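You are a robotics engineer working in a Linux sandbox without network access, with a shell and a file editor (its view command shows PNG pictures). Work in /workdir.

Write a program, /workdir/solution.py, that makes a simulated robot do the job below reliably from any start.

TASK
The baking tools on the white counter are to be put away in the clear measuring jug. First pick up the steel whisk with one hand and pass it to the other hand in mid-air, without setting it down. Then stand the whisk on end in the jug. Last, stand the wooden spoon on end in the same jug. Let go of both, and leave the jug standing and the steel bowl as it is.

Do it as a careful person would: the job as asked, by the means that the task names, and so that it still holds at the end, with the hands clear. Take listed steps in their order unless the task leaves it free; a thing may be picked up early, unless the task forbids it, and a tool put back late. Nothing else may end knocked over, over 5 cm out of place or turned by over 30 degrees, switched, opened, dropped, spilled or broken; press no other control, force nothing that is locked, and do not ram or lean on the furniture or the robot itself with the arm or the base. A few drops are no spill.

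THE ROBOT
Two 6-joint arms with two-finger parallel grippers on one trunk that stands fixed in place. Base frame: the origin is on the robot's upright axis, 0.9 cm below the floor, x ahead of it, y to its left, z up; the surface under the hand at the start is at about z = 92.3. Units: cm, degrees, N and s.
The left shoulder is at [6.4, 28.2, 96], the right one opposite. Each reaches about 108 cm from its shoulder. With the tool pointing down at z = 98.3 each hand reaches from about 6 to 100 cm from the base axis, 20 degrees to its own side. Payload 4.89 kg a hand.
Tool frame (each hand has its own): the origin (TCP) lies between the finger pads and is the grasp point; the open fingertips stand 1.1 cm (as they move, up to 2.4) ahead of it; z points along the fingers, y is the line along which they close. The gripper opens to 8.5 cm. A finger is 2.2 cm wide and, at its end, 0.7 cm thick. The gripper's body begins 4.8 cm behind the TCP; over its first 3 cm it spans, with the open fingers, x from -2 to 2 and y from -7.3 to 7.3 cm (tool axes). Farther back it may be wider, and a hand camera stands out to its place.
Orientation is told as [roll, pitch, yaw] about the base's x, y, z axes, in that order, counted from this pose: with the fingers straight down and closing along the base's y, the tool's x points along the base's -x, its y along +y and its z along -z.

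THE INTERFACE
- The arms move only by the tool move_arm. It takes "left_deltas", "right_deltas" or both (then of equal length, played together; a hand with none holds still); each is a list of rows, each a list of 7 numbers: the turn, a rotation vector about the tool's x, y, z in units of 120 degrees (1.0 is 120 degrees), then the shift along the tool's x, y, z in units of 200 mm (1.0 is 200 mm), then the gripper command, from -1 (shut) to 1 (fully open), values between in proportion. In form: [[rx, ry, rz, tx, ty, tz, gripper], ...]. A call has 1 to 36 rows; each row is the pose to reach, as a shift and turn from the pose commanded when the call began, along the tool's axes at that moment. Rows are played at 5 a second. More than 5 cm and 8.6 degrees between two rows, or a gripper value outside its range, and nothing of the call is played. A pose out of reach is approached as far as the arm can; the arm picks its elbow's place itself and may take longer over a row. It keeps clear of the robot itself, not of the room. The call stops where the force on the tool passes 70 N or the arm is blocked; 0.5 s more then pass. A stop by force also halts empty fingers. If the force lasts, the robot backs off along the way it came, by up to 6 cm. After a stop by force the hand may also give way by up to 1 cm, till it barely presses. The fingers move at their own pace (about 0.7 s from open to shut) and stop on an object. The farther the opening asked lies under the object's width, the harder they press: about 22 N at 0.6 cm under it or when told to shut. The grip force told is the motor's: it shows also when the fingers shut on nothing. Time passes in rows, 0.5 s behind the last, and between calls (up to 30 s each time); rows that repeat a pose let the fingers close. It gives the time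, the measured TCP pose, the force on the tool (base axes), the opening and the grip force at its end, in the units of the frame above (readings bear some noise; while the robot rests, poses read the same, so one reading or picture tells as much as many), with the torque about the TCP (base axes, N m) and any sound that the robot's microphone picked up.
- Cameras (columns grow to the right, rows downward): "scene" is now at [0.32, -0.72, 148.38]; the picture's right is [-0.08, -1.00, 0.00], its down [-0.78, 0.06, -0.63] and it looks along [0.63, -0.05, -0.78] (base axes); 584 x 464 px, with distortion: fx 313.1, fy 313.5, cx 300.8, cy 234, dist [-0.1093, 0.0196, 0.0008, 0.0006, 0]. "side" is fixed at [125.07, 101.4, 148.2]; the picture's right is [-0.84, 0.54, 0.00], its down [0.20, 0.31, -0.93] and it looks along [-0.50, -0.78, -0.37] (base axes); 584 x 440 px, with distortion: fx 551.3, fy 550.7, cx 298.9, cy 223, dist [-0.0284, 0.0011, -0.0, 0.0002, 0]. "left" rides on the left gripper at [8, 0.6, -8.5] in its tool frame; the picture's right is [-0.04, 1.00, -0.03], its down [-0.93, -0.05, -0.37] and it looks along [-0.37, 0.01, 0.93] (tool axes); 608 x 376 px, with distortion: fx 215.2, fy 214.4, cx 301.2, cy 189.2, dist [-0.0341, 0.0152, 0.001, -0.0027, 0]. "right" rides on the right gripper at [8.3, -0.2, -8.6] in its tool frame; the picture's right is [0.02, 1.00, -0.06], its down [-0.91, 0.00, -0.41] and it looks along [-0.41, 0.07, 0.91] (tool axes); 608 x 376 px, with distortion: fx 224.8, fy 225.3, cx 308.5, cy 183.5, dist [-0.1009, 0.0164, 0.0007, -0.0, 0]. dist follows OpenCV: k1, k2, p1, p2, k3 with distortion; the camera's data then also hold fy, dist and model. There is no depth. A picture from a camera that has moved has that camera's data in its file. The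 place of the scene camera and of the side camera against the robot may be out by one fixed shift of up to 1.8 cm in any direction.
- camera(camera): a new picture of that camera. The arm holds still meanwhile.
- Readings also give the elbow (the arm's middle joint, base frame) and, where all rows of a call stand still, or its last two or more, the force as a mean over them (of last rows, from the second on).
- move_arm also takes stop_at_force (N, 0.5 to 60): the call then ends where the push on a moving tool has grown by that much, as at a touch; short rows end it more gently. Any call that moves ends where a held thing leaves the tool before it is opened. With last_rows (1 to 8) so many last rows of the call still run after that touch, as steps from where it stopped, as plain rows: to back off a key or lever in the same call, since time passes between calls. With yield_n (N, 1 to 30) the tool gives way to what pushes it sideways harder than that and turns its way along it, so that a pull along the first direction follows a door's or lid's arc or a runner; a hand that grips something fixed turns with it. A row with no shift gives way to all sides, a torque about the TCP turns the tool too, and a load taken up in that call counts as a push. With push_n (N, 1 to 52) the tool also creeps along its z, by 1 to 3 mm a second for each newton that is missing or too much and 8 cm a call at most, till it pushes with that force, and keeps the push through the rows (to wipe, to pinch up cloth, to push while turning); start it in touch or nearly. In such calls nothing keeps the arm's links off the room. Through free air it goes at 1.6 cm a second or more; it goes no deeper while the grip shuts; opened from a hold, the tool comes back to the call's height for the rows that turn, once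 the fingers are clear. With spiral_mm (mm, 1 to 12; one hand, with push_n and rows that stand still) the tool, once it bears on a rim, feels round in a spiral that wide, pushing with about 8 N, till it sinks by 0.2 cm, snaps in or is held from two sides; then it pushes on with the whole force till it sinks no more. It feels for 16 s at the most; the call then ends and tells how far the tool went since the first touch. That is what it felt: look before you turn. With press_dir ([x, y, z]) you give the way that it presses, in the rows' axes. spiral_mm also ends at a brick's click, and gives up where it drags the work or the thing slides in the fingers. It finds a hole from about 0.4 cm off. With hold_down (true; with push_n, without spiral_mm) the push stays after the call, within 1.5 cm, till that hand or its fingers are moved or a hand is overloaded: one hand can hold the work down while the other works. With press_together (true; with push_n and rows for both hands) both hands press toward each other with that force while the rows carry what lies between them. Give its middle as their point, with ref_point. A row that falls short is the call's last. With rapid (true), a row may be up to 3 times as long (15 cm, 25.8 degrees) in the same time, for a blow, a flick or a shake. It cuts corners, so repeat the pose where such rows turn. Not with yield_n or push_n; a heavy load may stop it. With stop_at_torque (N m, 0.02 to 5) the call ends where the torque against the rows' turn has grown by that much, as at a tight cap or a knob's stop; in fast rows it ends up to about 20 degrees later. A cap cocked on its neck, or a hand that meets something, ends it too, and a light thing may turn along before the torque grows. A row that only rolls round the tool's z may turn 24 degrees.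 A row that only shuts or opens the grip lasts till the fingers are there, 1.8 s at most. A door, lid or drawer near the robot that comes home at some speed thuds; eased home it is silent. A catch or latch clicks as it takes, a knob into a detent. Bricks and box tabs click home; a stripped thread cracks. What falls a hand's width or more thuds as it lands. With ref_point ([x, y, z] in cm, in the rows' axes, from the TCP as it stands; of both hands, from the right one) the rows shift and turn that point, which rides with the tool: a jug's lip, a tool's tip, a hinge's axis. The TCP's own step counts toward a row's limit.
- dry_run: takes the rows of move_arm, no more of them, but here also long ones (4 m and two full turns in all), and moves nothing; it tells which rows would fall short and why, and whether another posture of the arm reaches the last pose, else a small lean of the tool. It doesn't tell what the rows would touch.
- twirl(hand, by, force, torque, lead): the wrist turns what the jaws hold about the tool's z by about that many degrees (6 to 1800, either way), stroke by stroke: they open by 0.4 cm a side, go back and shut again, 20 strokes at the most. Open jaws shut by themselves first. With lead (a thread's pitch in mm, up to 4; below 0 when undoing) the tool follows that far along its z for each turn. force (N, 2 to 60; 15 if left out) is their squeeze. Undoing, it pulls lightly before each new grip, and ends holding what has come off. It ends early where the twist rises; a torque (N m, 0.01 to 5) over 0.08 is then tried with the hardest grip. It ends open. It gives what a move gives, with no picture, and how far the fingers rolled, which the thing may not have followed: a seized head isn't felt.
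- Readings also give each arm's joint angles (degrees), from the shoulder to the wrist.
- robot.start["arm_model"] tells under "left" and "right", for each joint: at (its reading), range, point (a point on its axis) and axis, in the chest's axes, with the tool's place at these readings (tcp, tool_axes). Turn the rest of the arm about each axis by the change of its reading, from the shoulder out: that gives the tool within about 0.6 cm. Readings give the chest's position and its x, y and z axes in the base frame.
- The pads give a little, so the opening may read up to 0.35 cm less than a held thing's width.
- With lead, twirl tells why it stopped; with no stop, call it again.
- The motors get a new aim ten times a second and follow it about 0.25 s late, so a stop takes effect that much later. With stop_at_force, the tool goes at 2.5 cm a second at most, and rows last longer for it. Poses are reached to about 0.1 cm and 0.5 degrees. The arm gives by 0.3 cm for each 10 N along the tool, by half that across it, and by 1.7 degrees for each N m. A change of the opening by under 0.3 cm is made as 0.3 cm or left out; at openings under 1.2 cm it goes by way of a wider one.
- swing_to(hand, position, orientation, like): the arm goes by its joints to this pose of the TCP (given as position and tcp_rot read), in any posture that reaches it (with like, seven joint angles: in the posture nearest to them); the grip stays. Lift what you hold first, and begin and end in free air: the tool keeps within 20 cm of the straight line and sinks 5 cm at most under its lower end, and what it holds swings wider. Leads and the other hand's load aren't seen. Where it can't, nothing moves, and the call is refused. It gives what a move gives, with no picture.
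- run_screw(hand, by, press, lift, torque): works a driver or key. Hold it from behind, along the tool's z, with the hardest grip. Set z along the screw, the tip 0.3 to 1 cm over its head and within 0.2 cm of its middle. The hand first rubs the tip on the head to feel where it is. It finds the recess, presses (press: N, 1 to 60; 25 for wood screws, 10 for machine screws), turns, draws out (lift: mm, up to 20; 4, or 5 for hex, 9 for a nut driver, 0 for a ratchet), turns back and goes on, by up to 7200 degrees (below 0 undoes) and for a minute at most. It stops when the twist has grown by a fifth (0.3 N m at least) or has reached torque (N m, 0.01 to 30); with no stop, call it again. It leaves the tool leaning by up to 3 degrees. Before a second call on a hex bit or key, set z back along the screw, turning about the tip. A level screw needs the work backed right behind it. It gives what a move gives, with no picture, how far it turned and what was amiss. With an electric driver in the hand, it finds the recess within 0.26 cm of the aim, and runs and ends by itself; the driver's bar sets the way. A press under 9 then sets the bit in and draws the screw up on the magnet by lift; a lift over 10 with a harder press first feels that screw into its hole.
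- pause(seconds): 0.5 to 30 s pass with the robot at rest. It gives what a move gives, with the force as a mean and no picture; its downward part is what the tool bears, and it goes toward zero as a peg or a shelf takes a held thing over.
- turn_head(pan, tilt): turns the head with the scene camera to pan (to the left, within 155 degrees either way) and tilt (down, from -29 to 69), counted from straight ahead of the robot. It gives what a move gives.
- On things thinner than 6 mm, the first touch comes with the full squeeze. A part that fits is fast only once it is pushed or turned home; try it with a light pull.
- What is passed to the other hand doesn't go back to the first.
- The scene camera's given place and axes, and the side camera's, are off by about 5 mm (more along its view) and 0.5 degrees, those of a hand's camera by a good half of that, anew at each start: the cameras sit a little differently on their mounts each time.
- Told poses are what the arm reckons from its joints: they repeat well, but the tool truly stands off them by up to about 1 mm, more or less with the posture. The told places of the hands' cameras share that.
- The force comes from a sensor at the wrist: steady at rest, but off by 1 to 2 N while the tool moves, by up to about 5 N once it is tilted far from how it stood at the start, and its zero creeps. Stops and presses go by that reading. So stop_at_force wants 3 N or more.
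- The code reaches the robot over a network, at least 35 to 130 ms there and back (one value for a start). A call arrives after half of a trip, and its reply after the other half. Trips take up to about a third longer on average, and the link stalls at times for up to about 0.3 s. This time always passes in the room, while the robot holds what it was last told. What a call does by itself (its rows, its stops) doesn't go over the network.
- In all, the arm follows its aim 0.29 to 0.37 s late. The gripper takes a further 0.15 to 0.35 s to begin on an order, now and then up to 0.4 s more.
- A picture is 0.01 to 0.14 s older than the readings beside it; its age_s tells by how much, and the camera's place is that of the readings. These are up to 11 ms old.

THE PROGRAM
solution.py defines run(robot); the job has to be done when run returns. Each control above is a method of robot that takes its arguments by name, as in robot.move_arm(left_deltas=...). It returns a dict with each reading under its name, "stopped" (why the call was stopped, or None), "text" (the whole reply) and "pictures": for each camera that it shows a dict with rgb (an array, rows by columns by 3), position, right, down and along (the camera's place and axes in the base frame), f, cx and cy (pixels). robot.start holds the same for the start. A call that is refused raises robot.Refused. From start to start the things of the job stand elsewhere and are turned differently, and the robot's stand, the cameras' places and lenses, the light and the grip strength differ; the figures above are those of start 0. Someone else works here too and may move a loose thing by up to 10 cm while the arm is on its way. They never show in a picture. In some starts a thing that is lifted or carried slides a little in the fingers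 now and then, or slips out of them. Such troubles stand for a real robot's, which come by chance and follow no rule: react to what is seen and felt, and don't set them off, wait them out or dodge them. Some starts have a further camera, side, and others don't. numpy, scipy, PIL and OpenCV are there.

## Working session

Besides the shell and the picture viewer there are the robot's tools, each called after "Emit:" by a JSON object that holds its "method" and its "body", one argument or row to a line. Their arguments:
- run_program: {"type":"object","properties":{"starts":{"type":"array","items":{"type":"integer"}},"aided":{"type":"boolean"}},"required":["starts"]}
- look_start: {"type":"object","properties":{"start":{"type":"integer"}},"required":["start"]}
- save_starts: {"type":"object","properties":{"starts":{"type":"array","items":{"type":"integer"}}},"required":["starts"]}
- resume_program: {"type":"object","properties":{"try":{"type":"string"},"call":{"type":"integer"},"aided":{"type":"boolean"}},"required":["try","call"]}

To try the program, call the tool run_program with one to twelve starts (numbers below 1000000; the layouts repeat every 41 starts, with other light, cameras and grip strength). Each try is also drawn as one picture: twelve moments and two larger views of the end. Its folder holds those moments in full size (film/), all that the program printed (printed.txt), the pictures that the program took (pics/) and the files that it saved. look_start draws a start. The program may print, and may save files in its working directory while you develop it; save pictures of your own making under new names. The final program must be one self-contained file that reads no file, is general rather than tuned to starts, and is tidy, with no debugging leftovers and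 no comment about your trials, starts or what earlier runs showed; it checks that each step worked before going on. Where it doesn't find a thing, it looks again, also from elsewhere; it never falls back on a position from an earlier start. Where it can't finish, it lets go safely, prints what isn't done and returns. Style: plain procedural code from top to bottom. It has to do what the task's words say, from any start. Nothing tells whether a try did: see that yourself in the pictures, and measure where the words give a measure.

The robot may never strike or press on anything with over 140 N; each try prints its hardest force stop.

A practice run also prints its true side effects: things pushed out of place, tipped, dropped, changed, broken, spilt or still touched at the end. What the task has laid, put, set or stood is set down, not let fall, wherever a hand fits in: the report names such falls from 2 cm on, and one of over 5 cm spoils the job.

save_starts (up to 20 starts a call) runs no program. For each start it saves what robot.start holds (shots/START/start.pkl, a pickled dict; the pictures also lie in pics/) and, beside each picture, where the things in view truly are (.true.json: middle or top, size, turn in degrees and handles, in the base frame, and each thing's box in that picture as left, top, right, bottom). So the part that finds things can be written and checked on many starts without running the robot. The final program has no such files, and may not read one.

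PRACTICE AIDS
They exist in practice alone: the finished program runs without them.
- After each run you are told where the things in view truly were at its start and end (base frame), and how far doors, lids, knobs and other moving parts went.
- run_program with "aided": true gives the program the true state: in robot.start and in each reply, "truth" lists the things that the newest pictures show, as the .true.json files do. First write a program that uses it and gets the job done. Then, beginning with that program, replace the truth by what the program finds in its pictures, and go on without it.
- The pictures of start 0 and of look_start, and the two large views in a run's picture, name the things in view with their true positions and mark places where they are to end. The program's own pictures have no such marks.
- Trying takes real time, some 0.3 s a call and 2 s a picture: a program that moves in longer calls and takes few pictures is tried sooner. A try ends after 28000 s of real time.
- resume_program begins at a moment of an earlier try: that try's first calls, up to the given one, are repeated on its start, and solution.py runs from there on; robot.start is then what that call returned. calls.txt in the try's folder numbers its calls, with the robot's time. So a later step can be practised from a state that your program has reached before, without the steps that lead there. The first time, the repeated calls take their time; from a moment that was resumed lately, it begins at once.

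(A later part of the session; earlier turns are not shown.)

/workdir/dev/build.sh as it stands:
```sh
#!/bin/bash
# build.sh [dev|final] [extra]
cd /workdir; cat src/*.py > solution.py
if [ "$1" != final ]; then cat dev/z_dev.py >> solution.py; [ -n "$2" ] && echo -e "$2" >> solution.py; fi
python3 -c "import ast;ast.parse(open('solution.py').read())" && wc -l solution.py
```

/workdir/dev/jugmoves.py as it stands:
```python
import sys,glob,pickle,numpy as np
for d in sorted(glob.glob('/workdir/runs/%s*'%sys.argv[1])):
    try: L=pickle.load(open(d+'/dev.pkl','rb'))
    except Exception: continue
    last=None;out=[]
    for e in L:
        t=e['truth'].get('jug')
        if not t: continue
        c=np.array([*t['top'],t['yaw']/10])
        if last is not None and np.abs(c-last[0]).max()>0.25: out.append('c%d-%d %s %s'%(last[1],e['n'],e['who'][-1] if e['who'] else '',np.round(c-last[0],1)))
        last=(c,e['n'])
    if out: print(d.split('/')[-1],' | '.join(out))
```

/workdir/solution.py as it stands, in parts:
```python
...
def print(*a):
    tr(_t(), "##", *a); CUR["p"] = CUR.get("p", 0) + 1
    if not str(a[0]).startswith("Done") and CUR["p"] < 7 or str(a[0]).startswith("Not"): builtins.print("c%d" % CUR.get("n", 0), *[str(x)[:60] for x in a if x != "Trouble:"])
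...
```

Emit:
{"method": "run_program", "body": {
  "starts": [525,566,440,412,431,432,433,415,418,421],
  "aided": true
}}

```text
start 525: the program ran to its end; ended at 286 s after 136 calls; force stops 0; side effects: none; picture: runs/029_start525/film.png
truly, at the start (base frame, cm): whisk middle [50.7, -12.5, 93.8], turned 74.0 degrees; jug top [104.8, 19.0, 91.6], turned -20.0 degrees; wooden spoon middle [86.2, 1.8, 92.0], turned 54.0 degrees; tomato ketchup bottle flip lid middle [70.3, 10.2, 111.2], turned to -0.0 degrees (shut 0.0, open 150.0); tomato ketchup bottle middle [70.3, 10.2, 101.0], turned 81.0 degrees
truly, at the end (base frame, cm): whisk middle [100.9, 19.6, 103.7], turned -18.0 degrees; jug top [104.8, 19.0, 91.6], turned -20.0 degrees; wooden spoon middle [100.5, 22.1, 105.5], turned -10.0 degrees; tomato ketchup bottle flip lid middle [70.3, 10.2, 111.2], turned to -0.0 degrees (shut 0.0, open 150.0)
truly, parts that move: tomato ketchup bottle flip lid turns from 0 (shut) to 150 (open) degrees: -0 at the start, -0 to -0 on the way, -0 at the end; top peninsula drawer slides from 0 (shut) to 380 (open) mm: 0 at the start, 0 to 0 on the way, 0 at the end; middle peninsula drawer slides from 0 (shut) to 380 (open) mm: 0 at the start, 0 to 0 on the way, 0 at the end
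c90 the spoon slipped out of the fingers

start 566: the program ran to its end; ended at 256 s after 117 calls; force stops 0; side effects: none; picture: runs/029_start566/film.png
truly, at the start (base frame, cm): whisk middle [50.7, -12.5, 93.8], turned 74.0 degrees; jug top [104.8, 19.0, 91.6], turned -20.0 degrees; wooden spoon middle [86.2, 1.8, 92.0], turned 54.0 degrees; tomato ketchup bottle flip lid middle [70.3, 10.2, 111.2], turned to -0.0 degrees (shut 0.0, open 150.0); tomato ketchup bottle middle [70.3, 10.2, 101.0], turned 81.0 degrees
truly, at the end (base frame, cm): whisk middle [100.8, 19.6, 103.8], turned -22.0 degrees; jug top [104.8, 19.0, 91.6], turned -20.0 degrees; wooden spoon middle [101.3, 22.5, 105.0], turned -10.0 degrees; tomato ketchup bottle flip lid middle [70.3, 10.2, 111.2], turned to -0.0 degrees (shut 0.0, open 150.0)
truly, parts that move: tomato ketchup bottle flip lid turns from 0 (shut) to 150 (open) degrees: -0 at the start, -0 to -0 on the way, -0 at the end; top peninsula drawer slides from 0 (shut) to 380 (open) mm: 0 at the start, 0 to 0 on the way, 0 at the end; middle peninsula drawer slides from 0 (shut) to 380 (open) mm: 0 at the start, 0 to 0 on the way, 0 at the end

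start 440: the program ran to its end; ended at 259 s after 123 calls; force stops 0; side effects: none; picture: runs/029_start440/film.png
truly, at the start (base frame, cm): whisk middle [59.4, 2.6, 94.7], turned 51.0 degrees; jug top [103.2, 15.8, 92.5], turned 49.0 degrees; wooden spoon middle [73.3, -3.3, 92.8], turned -120.0 degrees; bag of sugar middle [77.8, -29.2, 99.3], turned 113.0 degrees
truly, at the end (base frame, cm): whisk middle [99.3, 15.5, 104.9], turned -22.0 degrees; jug top [102.8, 14.8, 92.5], turned 41.0 degrees; wooden spoon middle [99.8, 18.7, 106.3], turned -12.0 degrees
truly, parts that move: top peninsula drawer slides from 0 (shut) to 380 (open) mm: 0 at the start, 0 to 0 on the way, 0 at the end

start 412: the program ran to its end; ended at 241 s after 115 calls; force stops 0; side effects: none; picture: runs/029_start412/film.png
truly, at the start (base frame, cm): whisk middle [81.4, -1.1, 94.2], turned 31.0 degrees; jug top [96.3, 18.6, 91.9], turned 49.0 degrees; wooden spoon middle [103.0, -6.5, 92.3], turned 91.0 degrees; candy-striped tree ornament middle [70.7, 12.9, 100.3], turned 169.0 degrees
truly, at the end (base frame, cm): whisk middle [93.0, 19.3, 104.9], turned -39.0 degrees; jug top [96.2, 18.6, 91.9], turned 49.0 degrees; wooden spoon middle [94.2, 22.2, 104.8], turned 144.0 degrees
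truly, parts that move: top peninsula drawer slides from 0 (shut) to 380 (open) mm: 0 at the start, 0 to 0 on the way, 0 at the end

start 431: the program ran to its end; ended at 391 s after 183 calls; force stops 0; side effects: none; picture: runs/029_start431/film.png
truly, at the start (base frame, cm): whisk middle [47.6, 35.0, 94.6], turned -19.0 degrees; jug top [51.7, 87.0, 92.4], turned -131.0 degrees; wooden spoon middle [43.5, 57.3, 92.8], turned 154.0 degrees; mild mustard bottle middle [73.1, 53.0, 101.2], turned -91.0 degrees
truly, at the end (base frame, cm): whisk middle [52.6, 83.5, 104.7], turned 111.0 degrees; jug top [51.8, 87.0, 92.4], turned -131.0 degrees; wooden spoon middle [53.7, 91.9, 106.6], turned -73.0 degrees; mild mustard bottle middle [73.1, 53.0, 101.2], turned -91.0 degrees; measuring jug middle [50.8, 85.9, 99.2], turned -131.0 degrees
truly, parts that move: top peninsula drawer slides from 0 (shut) to 380 (open) mm: 0 at the start, 0 to 0 on the way, 0 at the end
c48 the whisk slipped out of the fingers
c128 the spoon slipped out of the fingers
c146 the spoon slipped out of the fingers

start 432: the program ran to its end; ended at 249 s after 115 calls; force stops 0; side effects: none; picture: runs/029_start432/film.png
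truly, at the start (base frame, cm): whisk middle [56.5, -3.0, 93.4], turned -151.0 degrees; jug top [88.4, 28.3, 91.2], turned 47.0 degrees; wooden spoon middle [88.2, -9.0, 91.5], turned 56.0 degrees; can of soup middle [72.3, -9.5, 96.3], turned -62.0 degrees; bag of flour middle [71.4, -41.5, 100.3], turned 90.0 degrees
truly, at the end (base frame, cm): whisk middle [87.8, 31.2, 104.0], turned -102.0 degrees; jug top [88.2, 28.2, 91.2], turned 45.0 degrees; wooden spoon middle [90.7, 24.0, 104.8], turned -84.0 degrees; bag of flour middle [71.4, -41.5, 100.3], turned 90.0 degrees
truly, parts that move: top peninsula drawer slides from 0 (shut) to 380 (open) mm: 0 at the start, 0 to 0 on the way, 0 at the end; middle peninsula drawer slides from 0 (shut) to 380 (open) mm: 0 at the start, 0 to 0 on the way, 0 at the end

start 433: the program ran to its end; ended at 291 s after 126 calls; force stops 0; side effects: none; picture: runs/029_start433/film.png
truly, at the start (base frame, cm): whisk middle [78.6, 39.6, 93.1], turned -56.0 degrees; jug top [71.8, 76.4, 90.8], turned -19.0 degrees; wooden spoon middle [59.8, 60.0, 91.2], turned -175.0 degrees; lid middle [57.8, 33.6, 100.8], turned 7.0 degrees; gingerbread ornament middle [37.3, 77.0, 98.5], turned -83.0 degrees; choc spread jar middle [57.8, 33.6, 95.9], turned 7.0 degrees; measuring jug middle [73.2, 75.9, 97.7], turned -19.0 degrees
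truly, at the end (base frame, cm): whisk middle [69.4, 73.3, 103.0], turned 61.0 degrees; jug top [71.8, 76.4, 90.8], turned -19.0 degrees; wooden spoon middle [76.2, 76.6, 104.0], turned 36.0 degrees; lid middle [57.8, 33.6, 100.8], turned 7.0 degrees; gingerbread ornament middle [37.3, 77.0, 98.5], turned -83.0 degrees; choc spread jar middle [57.8, 33.6, 95.9], turned 7.0 degrees
truly, parts that move: top peninsula drawer slides from 0 (shut) to 380 (open) mm: 0 at the start, 0 to 0 on the way, 0 at the end

start 415: the program ran to its end; ended at 248 s after 116 calls; force stops 0; side effects: none; picture: runs/029_start415/film.png
truly, at the start (base frame, cm): whisk middle [60.3, -3.8, 94.9], turned -3.0 degrees; jug top [82.0, 24.1, 92.7], turned -66.0 degrees; wooden spoon middle [86.4, -22.0, 93.0], turned 47.0 degrees; measuring jug middle [82.6, 22.8, 99.5], turned -66.0 degrees
truly, at the end (base frame, cm): whisk middle [79.5, 25.6, 105.4], turned -59.0 degrees; jug top [81.6, 23.4, 92.7], turned -71.0 degrees; wooden spoon middle [85.9, 22.5, 105.6], turned -40.0 degrees
truly, parts that move: top peninsula drawer slides from 0 (shut) to 380 (open) mm: 0 at the start, 0 to 0 on the way, 0 at the end

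start 418: the program ran to its end; ended at 245 s after 118 calls; force stops 0; side effects: none; picture: runs/029_start418/film.png
truly, at the start (base frame, cm): whisk middle [57.6, -19.2, 94.5], turned -70.0 degrees; jug top [97.8, 26.6, 92.3], turned 128.0 degrees; wooden spoon middle [76.1, 0.7, 92.7], turned -176.0 degrees; tumbler middle [77.0, -11.1, 96.5], turned 136.0 degrees; snowflake ornament middle [66.7, 17.3, 100.0], turned 155.0 degrees
truly, at the end (base frame, cm): whisk middle [94.4, 27.0, 104.6], turned -13.0 degrees; jug top [97.9, 26.3, 92.3], turned 126.0 degrees; wooden spoon middle [92.9, 25.3, 106.2], turned -27.0 degrees; snowflake ornament middle [66.7, 17.3, 100.0], turned 155.0 degrees
truly, parts that move: top peninsula drawer slides from 0 (shut) to 380 (open) mm: 0 at the start, 0 to 0 on the way, 0 at the end

start 421: the program ran to its end; ended at 248 s after 115 calls; force stops 0; side effects: none; picture: runs/029_start421/film.png
truly, at the start (base frame, cm): whisk middle [53.5, -21.9, 94.4], turned 97.0 degrees; jug top [98.3, 17.5, 92.2], turned 42.0 degrees; wooden spoon middle [76.7, 0.1, 92.6], turned 151.0 degrees; tomato ketchup bottle flip lid middle [70.0, -18.9, 111.8], turned to -0.0 degrees (shut 0.0, open 150.0); tomato ketchup bottle middle [70.0, -19.0, 101.5], turned -169.0 degrees; can of kidney beans middle [72.1, -40.5, 97.3], turned 65.0 degrees
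truly, at the end (base frame, cm): whisk middle [94.3, 17.6, 104.2], turned 14.0 degrees; jug top [98.5, 17.9, 92.2], turned 44.0 degrees; wooden spoon middle [94.3, 15.0, 105.4], turned 5.0 degrees; tomato ketchup bottle flip lid middle [70.0, -18.9, 111.8], turned to -0.0 degrees (shut 0.0, open 150.0); can of kidney beans middle [72.1, -40.5, 97.3], turned 65.0 degrees; tomato ketchup bottle middle [70.0, -19.0, 101.5], turned -169.0 degrees
truly, parts that move: tomato ketchup bottle flip lid turns from 0 (shut) to 150 (open) degrees: -0 at the start, -0 to -0 on the way, -0 at the end; top peninsula drawer slides from 0 (shut) to 380 (open) mm: 56.5 at the start, 56.5 to 56.5 on the way, 56.5 at the end; middle peninsula drawer slides from 0 (shut) to 380 (open) mm: 0 at the start, 0 to 0 on the way, 0 at the end
```

```bash
cd /workdir && cp dev/final_v3.py solution.py; for d in runs/029_*; do echo -n "$(grep -c 'search aim_at_jug' $d/trace.txt)/$(grep -c '## Trouble' $d/trace.txt) "; done; echo; OMP_NUM_THREADS=1 python3 dev/jugmoves.py 029; grep -n -E "uniform|normal" dev/fake.py | cut -c1-220; python3 - <<'EOF'
import glob,pickle,numpy as np
np.set_printoptions(precision=1,suppress=True)
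# how far and which way were lying utensils moved by someone else?
for f in sorted(glob.glob('/workdir/runs/*/dev.pkl')):
    tr=open(f[:-7]+'trace.txt').read()
    if 'is not where it was' not in tr: continue
    L=pickle.load(open(f,'rb'))
    for n,k in (('whisk','whisk'),('wooden spoon','spoon')):
        P=[]
        for e in L:
            if e['job']['holder'] and e['job']['utensil']==k: break
            if n in e['truth']: P.append(np.array(e['truth'][n]['centre'][:2]))
        ch=[p for p in P if np.linalg.norm(p-P[0])>1]
        if ch and ('the %s is not where'%k) in tr:
            r=lambda p:min(np.linalg.norm(p-[6,s*42]) for s in(1,-1))
            print(f.split('/')[-2][4:],k[0],ch[0]-P[0],'%.0f>%.0f'%(r(P[0]),r(ch[0])),end='; ')
EOF
```

```text
2/0 2/0 2/0 2/0 2/3 2/0 2/0 2/0 2/1 2/0 
029_start415 c102-106 stand_in_jug [-0.2 -0.4  0.  -0.3] | c106-112 check_jug [-0.2 -0.4  0.  -0.3]
029_start418 c108-114 check_jug [ 0.  -0.3  0.  -0.2]
029_start421 c101-111 check_jug [0.1 0.4 0.  0.2]
029_start432 c101-105 stand_in_jug [-0.3 -0.1  0.  -0.2]
029_start440 c101-105 stand_in_jug [-0.1 -0.6  0.  -0.5] | c105-111 check_jug [-0.2 -0.4  0.  -0.3]
31:                T=shift(heading(rs.uniform(0,360))*rs.uniform(4,10))@D['poses'][th.name];b=moved_balls(T,th.balls);J=SimpleNamespace(level=D['level'])Traceback (most recent call last):
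  File "<stdin>", line 5, in <module>
FileNotFoundError: [Errno 2] No such file or directory: '/workdir/runs/009_start13/trace.txt'
```

```bash
cd /workdir && sed -n 26,36p dev/fake.py | cut -c1-220; python3 - <<'EOF'
import glob,pickle,os,numpy as np
np.set_printoptions(precision=0,suppress=True)
for f in sorted(glob.glob('/workdir/runs/*/dev.pkl')):
    if not os.path.exists(f[:-7]+'trace.txt'): continue
    tr=open(f[:-7]+'trace.txt').read()
    if 'is not where it was' not in tr: continue
    L=pickle.load(open(f,'rb'))
    for n,k in (('whisk','whisk'),('wooden spoon','spoon')):
        P=[]
        for e in L:
            if e['job']['holder'] and e['job']['utensil']==k: break
            if n in e['truth']: P.append(np.array(e['truth'][n]['centre'][:2]))
        ch=[p for p in P if np.linalg.norm(p-P[0])>1]
        if ch and ('the %s is not where'%k) in tr:
            r=lambda p:min(np.linalg.norm(p-[6,s*42]) for s in(1,-1))
            print(f.split('/')[-2][9:],k[0],'%.0f>%.0f'%(r(P[0]),r(ch[0])),end='; ')
EOF
```

```text
    room=ndimage.distance_transform_edt(np.arange(64)>=col(D['heights_']))
    if seed:
        rs=np.random.default_rng(seed*100+n)
        for th in THINGS:
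            for _ in range(50):
                T=shift(heading(rs.uniform(0,360))*rs.uniform(4,10))@D['poses'][th.name];b=moved_balls(T,th.balls);J=SimpleNamespace(level=D['level'])
                if (on_map(J,room,b[:,:3])-b[:,3]).min()>2 and on_map(J,D['inland'],place(T)[None])[0]>5 and all(gaps_between(b,moved_balls(D['poses'][o.name],o.balls)).min()>2 for o in THINGS if o is not th): D['poses']
    def chart(job,views): job.level=D['level'];job.top=D['top'];job.inland=D['inland'];job.poses=dict(D['poses']);job.room=room;job.lost=set();job.heights=np.maximum(D["heights_"]-1.0,0)
    def wrap(name,fmt):
        f=g[name]
        def w(*a,**k):
14 s 59>66; 16 w 87>91; 23 w 73>80; 143 w 76>71; 151 w 70>76; 216 w 52>56; 220 w 70>69; 221 w 87>96; 222 w 65>59; 231 w 67>67; 248 w 86>80; 250 w 60>69; 256 w 53>61; 257 w 52>51; 257 w 52>54; 259 w 61>56; 261 s 80>73; 265 w 49>55; 309 w 64>70; 276 w 66>68; 289 w 86>86; 484 w 54>56; 
```

```bash
cd /workdir && bash dev/build.sh final && awk 'length>120' solution.py; cp solution.py dev/final_v4.py; grep -c -E "DEV ONLY|pickle|truth|open\(" solution.py; sed -n '/^def aim_at_jug/,/^def stand_in_jug/p' solution.py
```

```text
1515 solution.py
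0
def aim_at_jug(job):
    """Brings the held utensil over the jug and looks at both. Gives the values for pose_in_jug and way_out."""
    thing, hand, end = job.utensil, job.holder, job.plan.end

    def cost(values):
        return standing_cost(job, hand, thing, end, job.hold, values)

    def over_jug(values):
        T = pose_in_jug(job, thing, end, values)
        return shift(way_out(T, end, values[5])) @ T @ np.linalg.inv(job.hold)

    def hovering(values):
        heights = np.arange(5)
        poses = raised(hand, over_jug(values), col(heights))
        others, load = surroundings(job, hand, but=[OTHER[hand]]), moved_balls(poses @ job.hold, thing.balls)
        return poses[np.argmin(strain(job, hand, poses, thing.thick, others, load) - 0.15 * heights)]

    def adjusted(values):
        spread = np.array([8, 0.8, 0.8, 12, 0.4, 0.3])
        close = np.clip([values - spread, values + spread], *np.transpose(STANDING_BOUNDS)).T
        return search(job, lambda new: cost(new) + 0.5 * np.linalg.norm((new - values) / spread, axis=-1), close, 500)

    for leeway in (4, 10, 25):
        park(job, OTHER[hand])
        values, least = search(job, cost, STANDING_BOUNDS, 6000)
        require(least < RULED_OUT, "there is no way into the jug")
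        travel(job, hand, hovering(values))
        later = pose_in_jug(job, thing, end, values) @ np.linalg.inv(job.hold) @ shift(-col([0, 9]) * UP)
        lane = np.nan_to_num(arm_balls(hand, joints_for(hand, later), OPEN).reshape(-1, 4))
        targets = [place(job.poses["jug"]) + 5 * UP, place(held_pose(job)) - 3 * UP]
        across = unit(axis(later[0], 1) * [1, 1, 0])
        views = [look_from(job, OTHER[hand], targets, 38, UP + [across, -across], lane), look(job, hand)]
        check_hold(job, views)
        require(confirm(job, JUG, views), "the jug is not where it was")
        if "whisk" in job.done and job.rounds_since_grip and looks_down_on(views, JUG, job.poses["jug"]):
            seen_in_jug(job, WHISK, views)
        values, now = adjusted(values)
        if now < least + leeway and np.linalg.norm(place(hovering(values)) - job.reading[hand + "_position"]) < 4.5:
            glide(job, hand, over_jug(values))
            return values
    raise RuntimeError("the %s does not come to rest over the jug" % thing.name)


def stand_in_jug(job):
```

Emit:
{"method": "run_program", "body": {
  "starts": [451,452,453,454,455,456,457,458,459,460]
}}

```text
start 451: the program ran to its end; ended at 225 s after 106 calls; force stops 0; side effects: none; picture: runs/030_start451/film.png
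truly, at the start (base frame, cm): whisk middle [55.2, -13.7, 95.0], turned 83.0 degrees; jug top [90.2, 23.9, 92.7], turned -9.0 degrees; wooden spoon middle [75.8, 12.3, 93.1], turned 137.0 degrees; tomato ketchup bottle flip lid middle [68.3, -14.5, 112.4], turned to -0.0 degrees (shut 0.0, open 150.0); tomato ketchup bottle middle [68.3, -14.5, 102.1], turned -33.0 degrees; tumbler middle [74.6, -1.5, 96.9], turned 32.0 degrees
truly, at the end (base frame, cm): whisk middle [90.1, 26.8, 105.4], turned -84.0 degrees; jug top [90.2, 23.9, 92.7], turned -9.0 degrees; wooden spoon middle [87.7, 20.0, 106.0], turned -83.0 degrees; tomato ketchup bottle flip lid middle [68.3, -14.5, 112.4], turned to -0.0 degrees (shut 0.0, open 150.0); tomato ketchup bottle middle [68.3, -14.5, 102.1], turned -33.0 degrees
truly, parts that move: tomato ketchup bottle flip lid turns from 0 (shut) to 150 (open) degrees: -0 at the start, -0 to -0 on the way, -0 at the end; top peninsula drawer slides from 0 (shut) to 380 (open) mm: 0 at the start, 0 to 0 on the way, 0 at the end; middle peninsula drawer slides from 0 (shut) to 380 (open) mm: 0 at the start, 0 to 0 on the way, 0 at the end
Done: the whisk stands in the jug.
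Done: the spoon stands in the jug.

start 452: the program ran to its end; ended at 673 s after 303 calls; force stops 0; side effects: none; picture: runs/030_start452/film.png
truly, at the start (base frame, cm): whisk middle [55.7, -11.1, 95.0], turned 43.0 degrees; jug top [103.5, 7.8, 92.7], turned 130.0 degrees; wooden spoon middle [77.7, -20.2, 93.1], turned 19.0 degrees
truly, at the end (base frame, cm): whisk middle [100.1, 8.3, 105.1], turned -15.0 degrees; jug top [103.5, 7.8, 92.7], turned 130.0 degrees; wooden spoon middle [99.9, 11.3, 107.0], turned -11.0 degrees
truly, parts that move: top peninsula drawer slides from 0 (shut) to 380 (open) mm: 0 at the start, 0 to 0 on the way, 0 at the end; middle peninsula drawer slides from 0 (shut) to 380 (open) mm: 0 at the start, 0 to 0 on the way, 0 at the end
Trouble: the spoon slipped out of the fingers
Trouble: the spoon slipped out of the fingers
Trouble: the spoon is out of reach
Trouble: the spoon is out of reach
Trouble: the spoon is out of reach
Trouble: the other hand missed the spoon
Trouble: the other hand missed the spoon
Trouble: the other hand missed the spoon
Done: the whisk stands in the jug.
Done: the spoon stands in the jug.

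start 453: the program ran to its end; ended at 293 s after 142 calls; force stops 0; side effects: none; picture: runs/030_start453/film.png
truly, at the start (base frame, cm): whisk middle [81.4, -1.1, 94.2], turned 31.0 degrees; jug top [96.3, 18.6, 91.9], turned 49.0 degrees; wooden spoon middle [103.0, -6.5, 92.3], turned 91.0 degrees; candy-striped tree ornament middle [70.7, 13.0, 100.3], turned 169.0 degrees
truly, at the end (base frame, cm): whisk middle [93.6, 20.6, 104.5], turned -41.0 degrees; jug top [95.9, 18.6, 91.9], turned 44.0 degrees; wooden spoon middle [107.1, -5.9, 92.3], turned 102.0 degrees
truly, parts that move: top peninsula drawer slides from 0 (shut) to 380 (open) mm: 0 at the start, 0 to 0 on the way, 0 at the end
Trouble: the arm was stopped: stopped in row 3 (right hand): the held thing left the tool; the commanded pose is now the measured one
Trouble: the spoon is out of reach
Trouble: the spoon is out of reach
Trouble: the spoon is out of reach
Trouble: the spoon is out of reach
Trouble: the spoon is out of reach
Done: the whisk stands in the jug.
Not done: the spoon does not stand in the jug.

start 454: the program ran to its end; ended at 239 s after 114 calls; force stops 0; side effects: none; picture: runs/030_start454/film.png
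truly, at the start (base frame, cm): whisk middle [64.4, 5.2, 95.1], turned -169.0 degrees; jug top [98.0, 28.1, 92.8], turned 141.0 degrees; wooden spoon middle [87.4, -1.3, 93.2], turned -109.0 degrees; dish soap middle [76.1, 27.1, 103.6], turned 139.0 degrees
truly, at the end (base frame, cm): whisk middle [95.7, 30.1, 105.5], turned -53.0 degrees; jug top [98.1, 28.0, 92.8], turned 141.0 degrees; wooden spoon middle [97.3, 32.5, 106.1], turned -52.0 degrees; dish soap middle [76.1, 27.1, 103.6], turned 139.0 degrees
truly, parts that move: top peninsula drawer slides from 0 (shut) to 380 (open) mm: 0 at the start, 0 to 0 on the way, 0 at the end
Done: the whisk stands in the jug.
Done: the spoon stands in the jug.

start 455: the program ran to its end; ended at 330 s after 150 calls; force stops 0; side effects: none; picture: runs/030_start455/film.png
truly, at the start (base frame, cm): whisk middle [64.3, -28.6, 93.3], turned 148.0 degrees; jug top [73.5, 13.3, 91.0], turned -57.0 degrees; wooden spoon middle [96.4, -2.1, 91.4], turned 47.0 degrees; tumbler middle [73.7, -19.7, 95.2], turned 172.0 degrees; small gingerbread ornament middle [67.1, -5.0, 97.5], turned 160.0 degrees; measuring jug middle [74.3, 12.1, 97.9], turned -57.0 degrees
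truly, at the end (base frame, cm): whisk middle [76.8, 16.2, 103.6], turned -140.0 degrees; jug top [74.0, 14.5, 91.0], turned -59.0 degrees; wooden spoon middle [69.4, 14.3, 104.1], turned -143.0 degrees
truly, parts that move: tomato ketchup bottle flip lid turns from 0 (shut) to 150 (open) degrees: -0 at the start, -0 to -0 on the way, -0 at the end; top peninsula drawer slides from 0 (shut) to 380 (open) mm: 0 at the start, 0 to 0 on the way, 0 at the end
Trouble: the whisk is not where it was
Trouble: the spoon slipped out of the fingers
Trouble: the spoon did not come down on the jug's floor
Done: the whisk stands in the jug.
Done: the spoon stands in the jug.

start 456: the program ran to its end; ended at 248 s after 117 calls; force stops 0; side effects: none; picture: runs/030_start456/film.png
truly, at the start (base frame, cm): whisk middle [60.3, -3.8, 94.9], turned -3.0 degrees; jug top [82.0, 24.1, 92.7], turned -66.0 degrees; wooden spoon middle [86.4, -22.0, 93.0], turned 47.0 degrees; measuring jug middle [82.6, 22.8, 99.5], turned -66.0 degrees
truly, at the end (base frame, cm): whisk middle [80.0, 27.8, 104.6], turned -48.0 degrees; jug top [82.0, 24.1, 92.7], turned -65.0 degrees; wooden spoon middle [83.8, 20.0, 105.8], turned 147.0 degrees
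truly, parts that move: top peninsula drawer slides from 0 (shut) to 380 (open) mm: 0 at the start, 0 to 0 on the way, 0 at the end
Trouble: the whisk is not where it was
Done: the whisk stands in the jug.
Done: the spoon stands in the jug.

start 457: the program ran to its end; ended at 261 s after 127 calls; force stops 1, the hardest at 87 N; side effects: none; picture: runs/030_start457/film.png
truly, at the start (base frame, cm): whisk middle [56.9, -16.9, 95.0], turned 124.0 degrees; jug top [83.6, 23.0, 92.7], turned 112.0 degrees; wooden spoon middle [83.4, -0.4, 93.1], turned 40.0 degrees; tumbler middle [66.9, 7.0, 96.9], turned -136.0 degrees; measuring jug middle [83.1, 24.3, 99.6], turned 112.0 degrees; lid middle [77.6, -35.5, 102.4], turned -113.0 degrees
truly, at the end (base frame, cm): whisk middle [80.9, 21.0, 105.0], turned 35.0 degrees; jug top [83.8, 23.1, 92.7], turned 111.0 degrees; wooden spoon middle [82.2, 27.4, 106.1], turned 73.0 degrees; lid middle [77.6, -35.5, 102.4], turned -113.0 degrees
truly, parts that move: top peninsula drawer slides from 0 (shut) to 380 (open) mm: 0 at the start, 0 to 0 on the way, 0 at the end; middle peninsula drawer slides from 0 (shut) to 380 (open) mm: 0 at the start, 0 to 0 on the way, 0 at the end
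Trouble: the arm was stopped: stopped in row 3 (left hand): the force on the tool passed its limit at 87 N (the readings are from after the stop); the commanded pose is now the measured one
Done: the whisk stands in the jug.
Done: the spoon stands in the jug.

start 458: the program ran to its end; ended at 368 s after 191 calls; force stops 0; side effects: none; picture: runs/030_start458/film.png
truly, at the start (base frame, cm): whisk middle [57.1, -2.5, 93.7], turned 81.0 degrees; jug top [77.9, 16.1, 91.4], turned 3.0 degrees; wooden spoon middle [59.8, -28.9, 91.8], turned -165.0 degrees; tumbler middle [62.3, -45.4, 95.6], turned -21.0 degrees; can of soup middle [73.4, -2.8, 96.5], turned -114.0 degrees; measuring jug middle [79.4, 16.2, 98.3], turned 3.0 degrees
truly, at the end (base frame, cm): whisk middle [74.3, 15.0, 103.5], turned 21.0 degrees; jug top [78.0, 16.1, 91.4], turned 3.0 degrees; wooden spoon middle [59.9, -36.4, 91.8], turned -164.0 degrees; tumbler middle [62.3, -45.4, 95.6], turned -21.0 degrees
truly, parts that move: top peninsula drawer slides from 0 (shut) to 380 (open) mm: 0 at the start, 0 to 0 on the way, 0 at the end
Trouble: the jug is not to be seen
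Trouble: the spoon is not where it was
Trouble: the spoon is not where it was
Trouble: the spoon is not where it was
Trouble: the spoon is not where it was
Trouble: the spoon is not where it was
Trouble: the spoon is not where it was
Done: the whisk stands in the jug.
Not done: the spoon does not stand in the jug.

start 459: the program ran to its end; ended at 358 s after 168 calls; force stops 0; side effects: none; picture: runs/030_start459/film.png
truly, at the start (base frame, cm): whisk middle [57.6, -19.2, 94.5], turned -70.0 degrees; jug top [97.8, 26.6, 92.3], turned 128.0 degrees; wooden spoon middle [76.1, 0.7, 92.7], turned -176.0 degrees; tumbler middle [77.0, -11.1, 96.5], turned 136.0 degrees; snowflake ornament middle [66.7, 17.3, 100.0], turned 155.0 degrees
truly, at the end (base frame, cm): whisk middle [94.4, 26.4, 104.8], turned -8.0 degrees; jug top [97.9, 26.6, 92.3], turned 128.0 degrees; wooden spoon middle [94.3, 29.4, 105.7], turned -9.0 degrees; snowflake ornament middle [66.7, 17.3, 100.0], turned 155.0 degrees
truly, parts that move: top peninsula drawer slides from 0 (shut) to 380 (open) mm: 0 at the start, 0 to 0 on the way, 0 at the end; dishwasher start button slides from 0 (shut) to 2 (open) mm: -0 at the start, -0 to -0 on the way, -0 at the end; middle peninsula drawer slides from 0 (shut) to 380 (open) mm: 0 at the start, 0 to 0 on the way, 0 at the end
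Trouble: the whisk is not where it was
Trouble: the whisk slipped out of the fingers
Trouble: the spoon slipped out of the fingers
Done: the whisk stands in the jug.
Done: the spoon stands in the jug.

start 460: the program ran to its end; ended at 244 s after 114 calls; force stops 0; side effects: none; picture: runs/030_start460/film.png
truly, at the start (base frame, cm): whisk middle [58.9, 5.2, 94.9], turned -141.0 degrees; jug top [90.5, 14.3, 92.6], turned 64.0 degrees; wooden spoon middle [62.4, -6.3, 93.0], turned -137.0 degrees; lid middle [60.7, -30.4, 102.1], turned -67.0 degrees; spice jar middle [60.7, -30.4, 97.4], turned -67.0 degrees
truly, at the end (base frame, cm): whisk middle [88.3, 16.4, 105.2], turned -47.0 degrees; jug top [90.5, 14.3, 92.6], turned 64.0 degrees; wooden spoon middle [86.8, 10.9, 105.9], turned -100.0 degrees; lid middle [60.7, -30.4, 102.1], turned -67.0 degrees; spice jar middle [60.7, -30.4, 97.4], turned -67.0 degrees
truly, parts that move: top peninsula drawer slides from 0 (shut) to 380 (open) mm: 0 at the start, 0 to 0 on the way, 0 at the end
Done: the whisk stands in the jug.
Done: the spoon stands in the jug.
```

```bash
cd /workdir; cat > dev/calls.py <<'EOF'
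import sys,glob,json,os
run=sys.argv[1];a=int(sys.argv[2]);b=int(sys.argv[3]) if len(sys.argv)>3 else 999
P=[f for f in sorted(glob.glob('/workdir/runs/%s/pics/*.json'%run)) if '/000_' not in f];k=0;last=0;out=''
for l in open('/workdir/runs/%s/calls.txt'%run):
    w=l.split()
    if len(w)<4 or not w[0].isdigit(): continue
    n,t=int(w[0]),float(w[1])
    if w[3]=='camera':
        f=P[k];k+=1
        if a<=n<=b: out+='[c%d %.0fs %s z%.0f] '%(n,t,os.path.basename(f)[:5],json.load(open(f))['position'][2])
    elif a<=n<=b: out+='%.1f '%(t-last)
    last=t
print(out)
EOF
for s in 457 453 458; do echo == $s; python3 dev/calls.py 030_start$s 34; done
```

```text
== 457
[c34 32s 040_r z138] 22.4 3.7 [c37 58s 044_l z114] 2.3 [c39 60s 047_l z108] 3.3 2.2 1.8 2.1 1.3 2.1 [c46 73s 056_l z103] 2.5 4.5 3.1 [c50 84s 061_l z110] [c51 84s 062_r z123] 2.4 3.3 2.5 2.1 2.1 4.5 5.0 2.6 [c60 108s 075_l z138] [c61 108s 076_r z134] 2.9 7.1 3.1 [c65 122s 081_l z138] 2.2 2.1 2.2 3.1 4.3 [c71 136s 089_r z131] 1.9 [c73 137s 091_l z133] 8.1 4.3 [c76 150s 095_r z116] 2.1 [c78 152s 097_r z110] 3.2 2.3 1.3 2.1 1.3 2.1 [c85 164s 106_r z104] 2.5 5.2 3.7 [c89 176s 111_l z125] [c90 176s 112_r z122] 3.4 [c92 179s 114_l z122] [c93 180s 115_r z122] 1.7 2.2 2.8 [c97 186s 120_l z135] [c98 186s 121_r z122] 4.7 1.7 3.7 [c102 196s 126_l z122] [c103 197s 127_r z120] 2.1 3.3 2.5 2.3 1.9 5.3 6.1 4.3 [c112 224s 138_r z131] [c113 224s 139_l z141] 3.4 7.0 2.7 [c117 238s 144_r z131] 2.2 2.1 2.1 3.1 2.0 [c123 249s 151_l z132] 2.5 [c125 252s 153_r z128] 4.3 4.8 
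== 453
[c34 34s 040_r z138] 22.1 3.4 [c37 60s 044_r z115] 2.2 [c39 62s 047_r z108] 3.5 2.5 1.4 2.1 1.4 2.5 [c46 76s 056_r z103] 2.5 4.8 3.7 3.4 [c51 90s 063_l z125] [c52 90s 064_r z122] 2.5 3.3 2.8 2.5 2.1 4.8 4.1 4.5 [c61 117s 077_r z131] [c62 117s 078_l z135] 3.1 7.1 3.1 [c66 131s 083_r z131] 2.2 2.1 2.4 3.1 2.9 [c72 144s 091_l z131] 1.7 [c74 145s 093_r z127] 6.4 5.2 [c77 157s 097_r z117] 2.3 [c79 160s 099_r z111] 3.8 1.4 1.2 1.2 2.1 1.1 1.8 2.3 2.2 4.8 4.2 [c91 186s 114_r z126] 2.3 [c93 188s 116_r z126] 8.1 4.3 [c96 201s 120_r z125] 2.3 [c98 203s 122_r z125] 7.1 [c100 210s 125_l z138] 4.3 [c102 215s 127_r z138] 1.8 [c104 217s 129_l z138] 1.8 [c106 219s 131_r z138] 1.8 [c108 220s 133_l z138] 1.8 [c110 222s 136_r z138] 1.9 [c112 224s 138_l z138] 1.9 [c114 226s 140_r z138] 1.8 [c116 228s 142_l z138] 1.8 [c118 230s 144_r z138] 1.6 [c120 232s 146_l z138] 1.9 [c122 234s 148_r z138] 1.6 [c124 236s 151_l z138] 1.7 [c126 238s 153_r z138] 1.6 [c128 239s 155_l z138] 1.8 [c130 241s 157_r z138] 18.2 2.4 4.2 [c134 266s 162_r z125] 2.4 [c136 269s 164_r z125] 8.7 4.7 [c139 282s 168_r z125] 2.3 [c141 284s 170_r z125] 8.5 
== 458
[c34 33s 040_r z138] 20.9 [c36 54s 043_l z123] 3.5 [c38 58s 045_l z122] 5.0 3.9 [c41 67s 049_l z113] 2.2 [c43 69s 052_l z107] 3.4 2.4 1.3 2.2 1.3 2.4 [c50 82s 061_l z101] 2.6 5.4 3.2 [c54 94s 066_l z107] [c55 94s 067_r z123] 2.4 3.4 2.7 2.2 2.1 4.6 5.7 2.7 [c64 120s 080_l z136] [c65 120s 081_r z136] 3.2 7.1 2.8 [c69 133s 086_l z136] 2.2 2.1 2.2 3.1 2.3 [c75 145s 094_r z129] 2.6 [c77 147s 096_l z131] 1.8 [c79 149s 098_l z130] 2.4 [c81 152s 100_l z131] 9.6 3.7 [c84 165s 104_r z116] 3.1 2.5 [c87 171s 108_r z132] 2.4 [c89 173s 110_r z131] 3.3 [c91 177s 112_r z132] 11.4 [c93 188s 115_r z115] 4.2 3.6 [c96 196s 118_r z133] 2.3 [c98 198s 121_r z131] 3.2 [c100 202s 123_r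 z132] 10.6 [c102 212s 126_r z115] 2.4 [c104 215s 128_l z138] 2.9 [c106 218s 130_r z138] 1.8 [c108 220s 132_l z138] 1.8 [c110 222s 134_r z138] 1.8 [c112 224s 136_l z138] 1.7 [c114 226s 139_r z138] 1.8 [c116 227s 141_l z138] 1.8 [c118 229s 143_r z138] 1.8 [c120 231s 145_l z138] 1.8 [c122 233s 147_r z138] 1.7 [c124 235s 149_l z138] 1.8 [c126 237s 152_r z138] 1.8 [c128 239s 154_l z138] 1.8 [c130 241s 156_r z138] 1.6 [c132 242s 158_l z138] 1.8 [c134 244s 160_r z138] 21.0 2.9 [c137 268s 164_r z116] 2.1 [c139 270s 166_r z110] 3.6 2.4 [c142 276s 169_r z132] 2.5 [c144 279s 171_r z131] 3.1 [c146 282s 174_r z132] 10.9 [c148 293s 176_r z115] 4.1 3.7 [c151 301s 180_r z133] 2.3 [c153 303s 182_r z132] 3.0 [c155 306s 184_r z132] 4.4 [c157 311s 186_l z138] 3.4 [c159 314s 189_r z138] 1.8 [c161 316s 191_l z138] 1.7 [c163 318s 193_r z138] 1.8 [c165 320s 195_l z138] 1.8 [c167 322s 197_r z138] 1.8 [c169 324s 199_l z138] 1.8 [c171 326s 201_r z138] 1.8 [c173 328s 203_l z138] 1.8 [c175 330s 205_r z138] 1.6 [c177 331s 208_l z138] 1.8 [c179 333s 210_r z138] 1.6 [c181 335s 212_l z138] 1.7 [c183 337s 214_r z138] 1.6 [c185 338s 216_l z138] 1.8 [c187 340s 218_r z138] 21.3 3.0 [c190 365s 222_r z117] 3.1 
```

Emit:
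{"method": "save_starts", "body": {
  "starts": [452,453,457,458]
}}

```text
shots/452: start.pkl, pics/000_scene.true.json, pics/000_right.true.json, pics/000_left.true.json, pics/000_side.true.json
shots/453: start.pkl, pics/000_scene.true.json, pics/000_right.true.json, pics/000_left.true.json, pics/000_side.true.json
shots/457: start.pkl, pics/000_scene.true.json, pics/000_right.true.json, pics/000_left.true.json, pics/000_side.true.json
shots/458: start.pkl, pics/000_scene.true.json, pics/000_right.true.json, pics/000_left.true.json, pics/000_side.true.json
```

```bash
cd /workdir && cat > dev/raw.py <<'EOF'
import sys,glob,cv2,numpy as np
run,w,cols=sys.argv[1],int(sys.argv[2]),int(sys.argv[3]);ims=[]
for n in sys.argv[4:]:
    f=glob.glob('/workdir/runs/%s/pics/%03d_*.png'%(run,int(n)))[0]
    im=cv2.resize(cv2.imread(f),(w,w*376//608),interpolation=cv2.INTER_AREA);cv2.putText(im,f.split('/')[-1][:5],(5,20),0,0.6,(0,0,255),2);ims.append(im)
while len(ims)%cols: ims.append(ims[0]*0)
cv2.imwrite('/tmp/r.png',np.vstack([np.hstack(ims[i:i+cols]) for i in range(0,len(ims),cols)]));print('ok')
EOF
python3 dev/raw.py 030_start457 480 3 111 114 120 112 115 121
```

```text
ok
```

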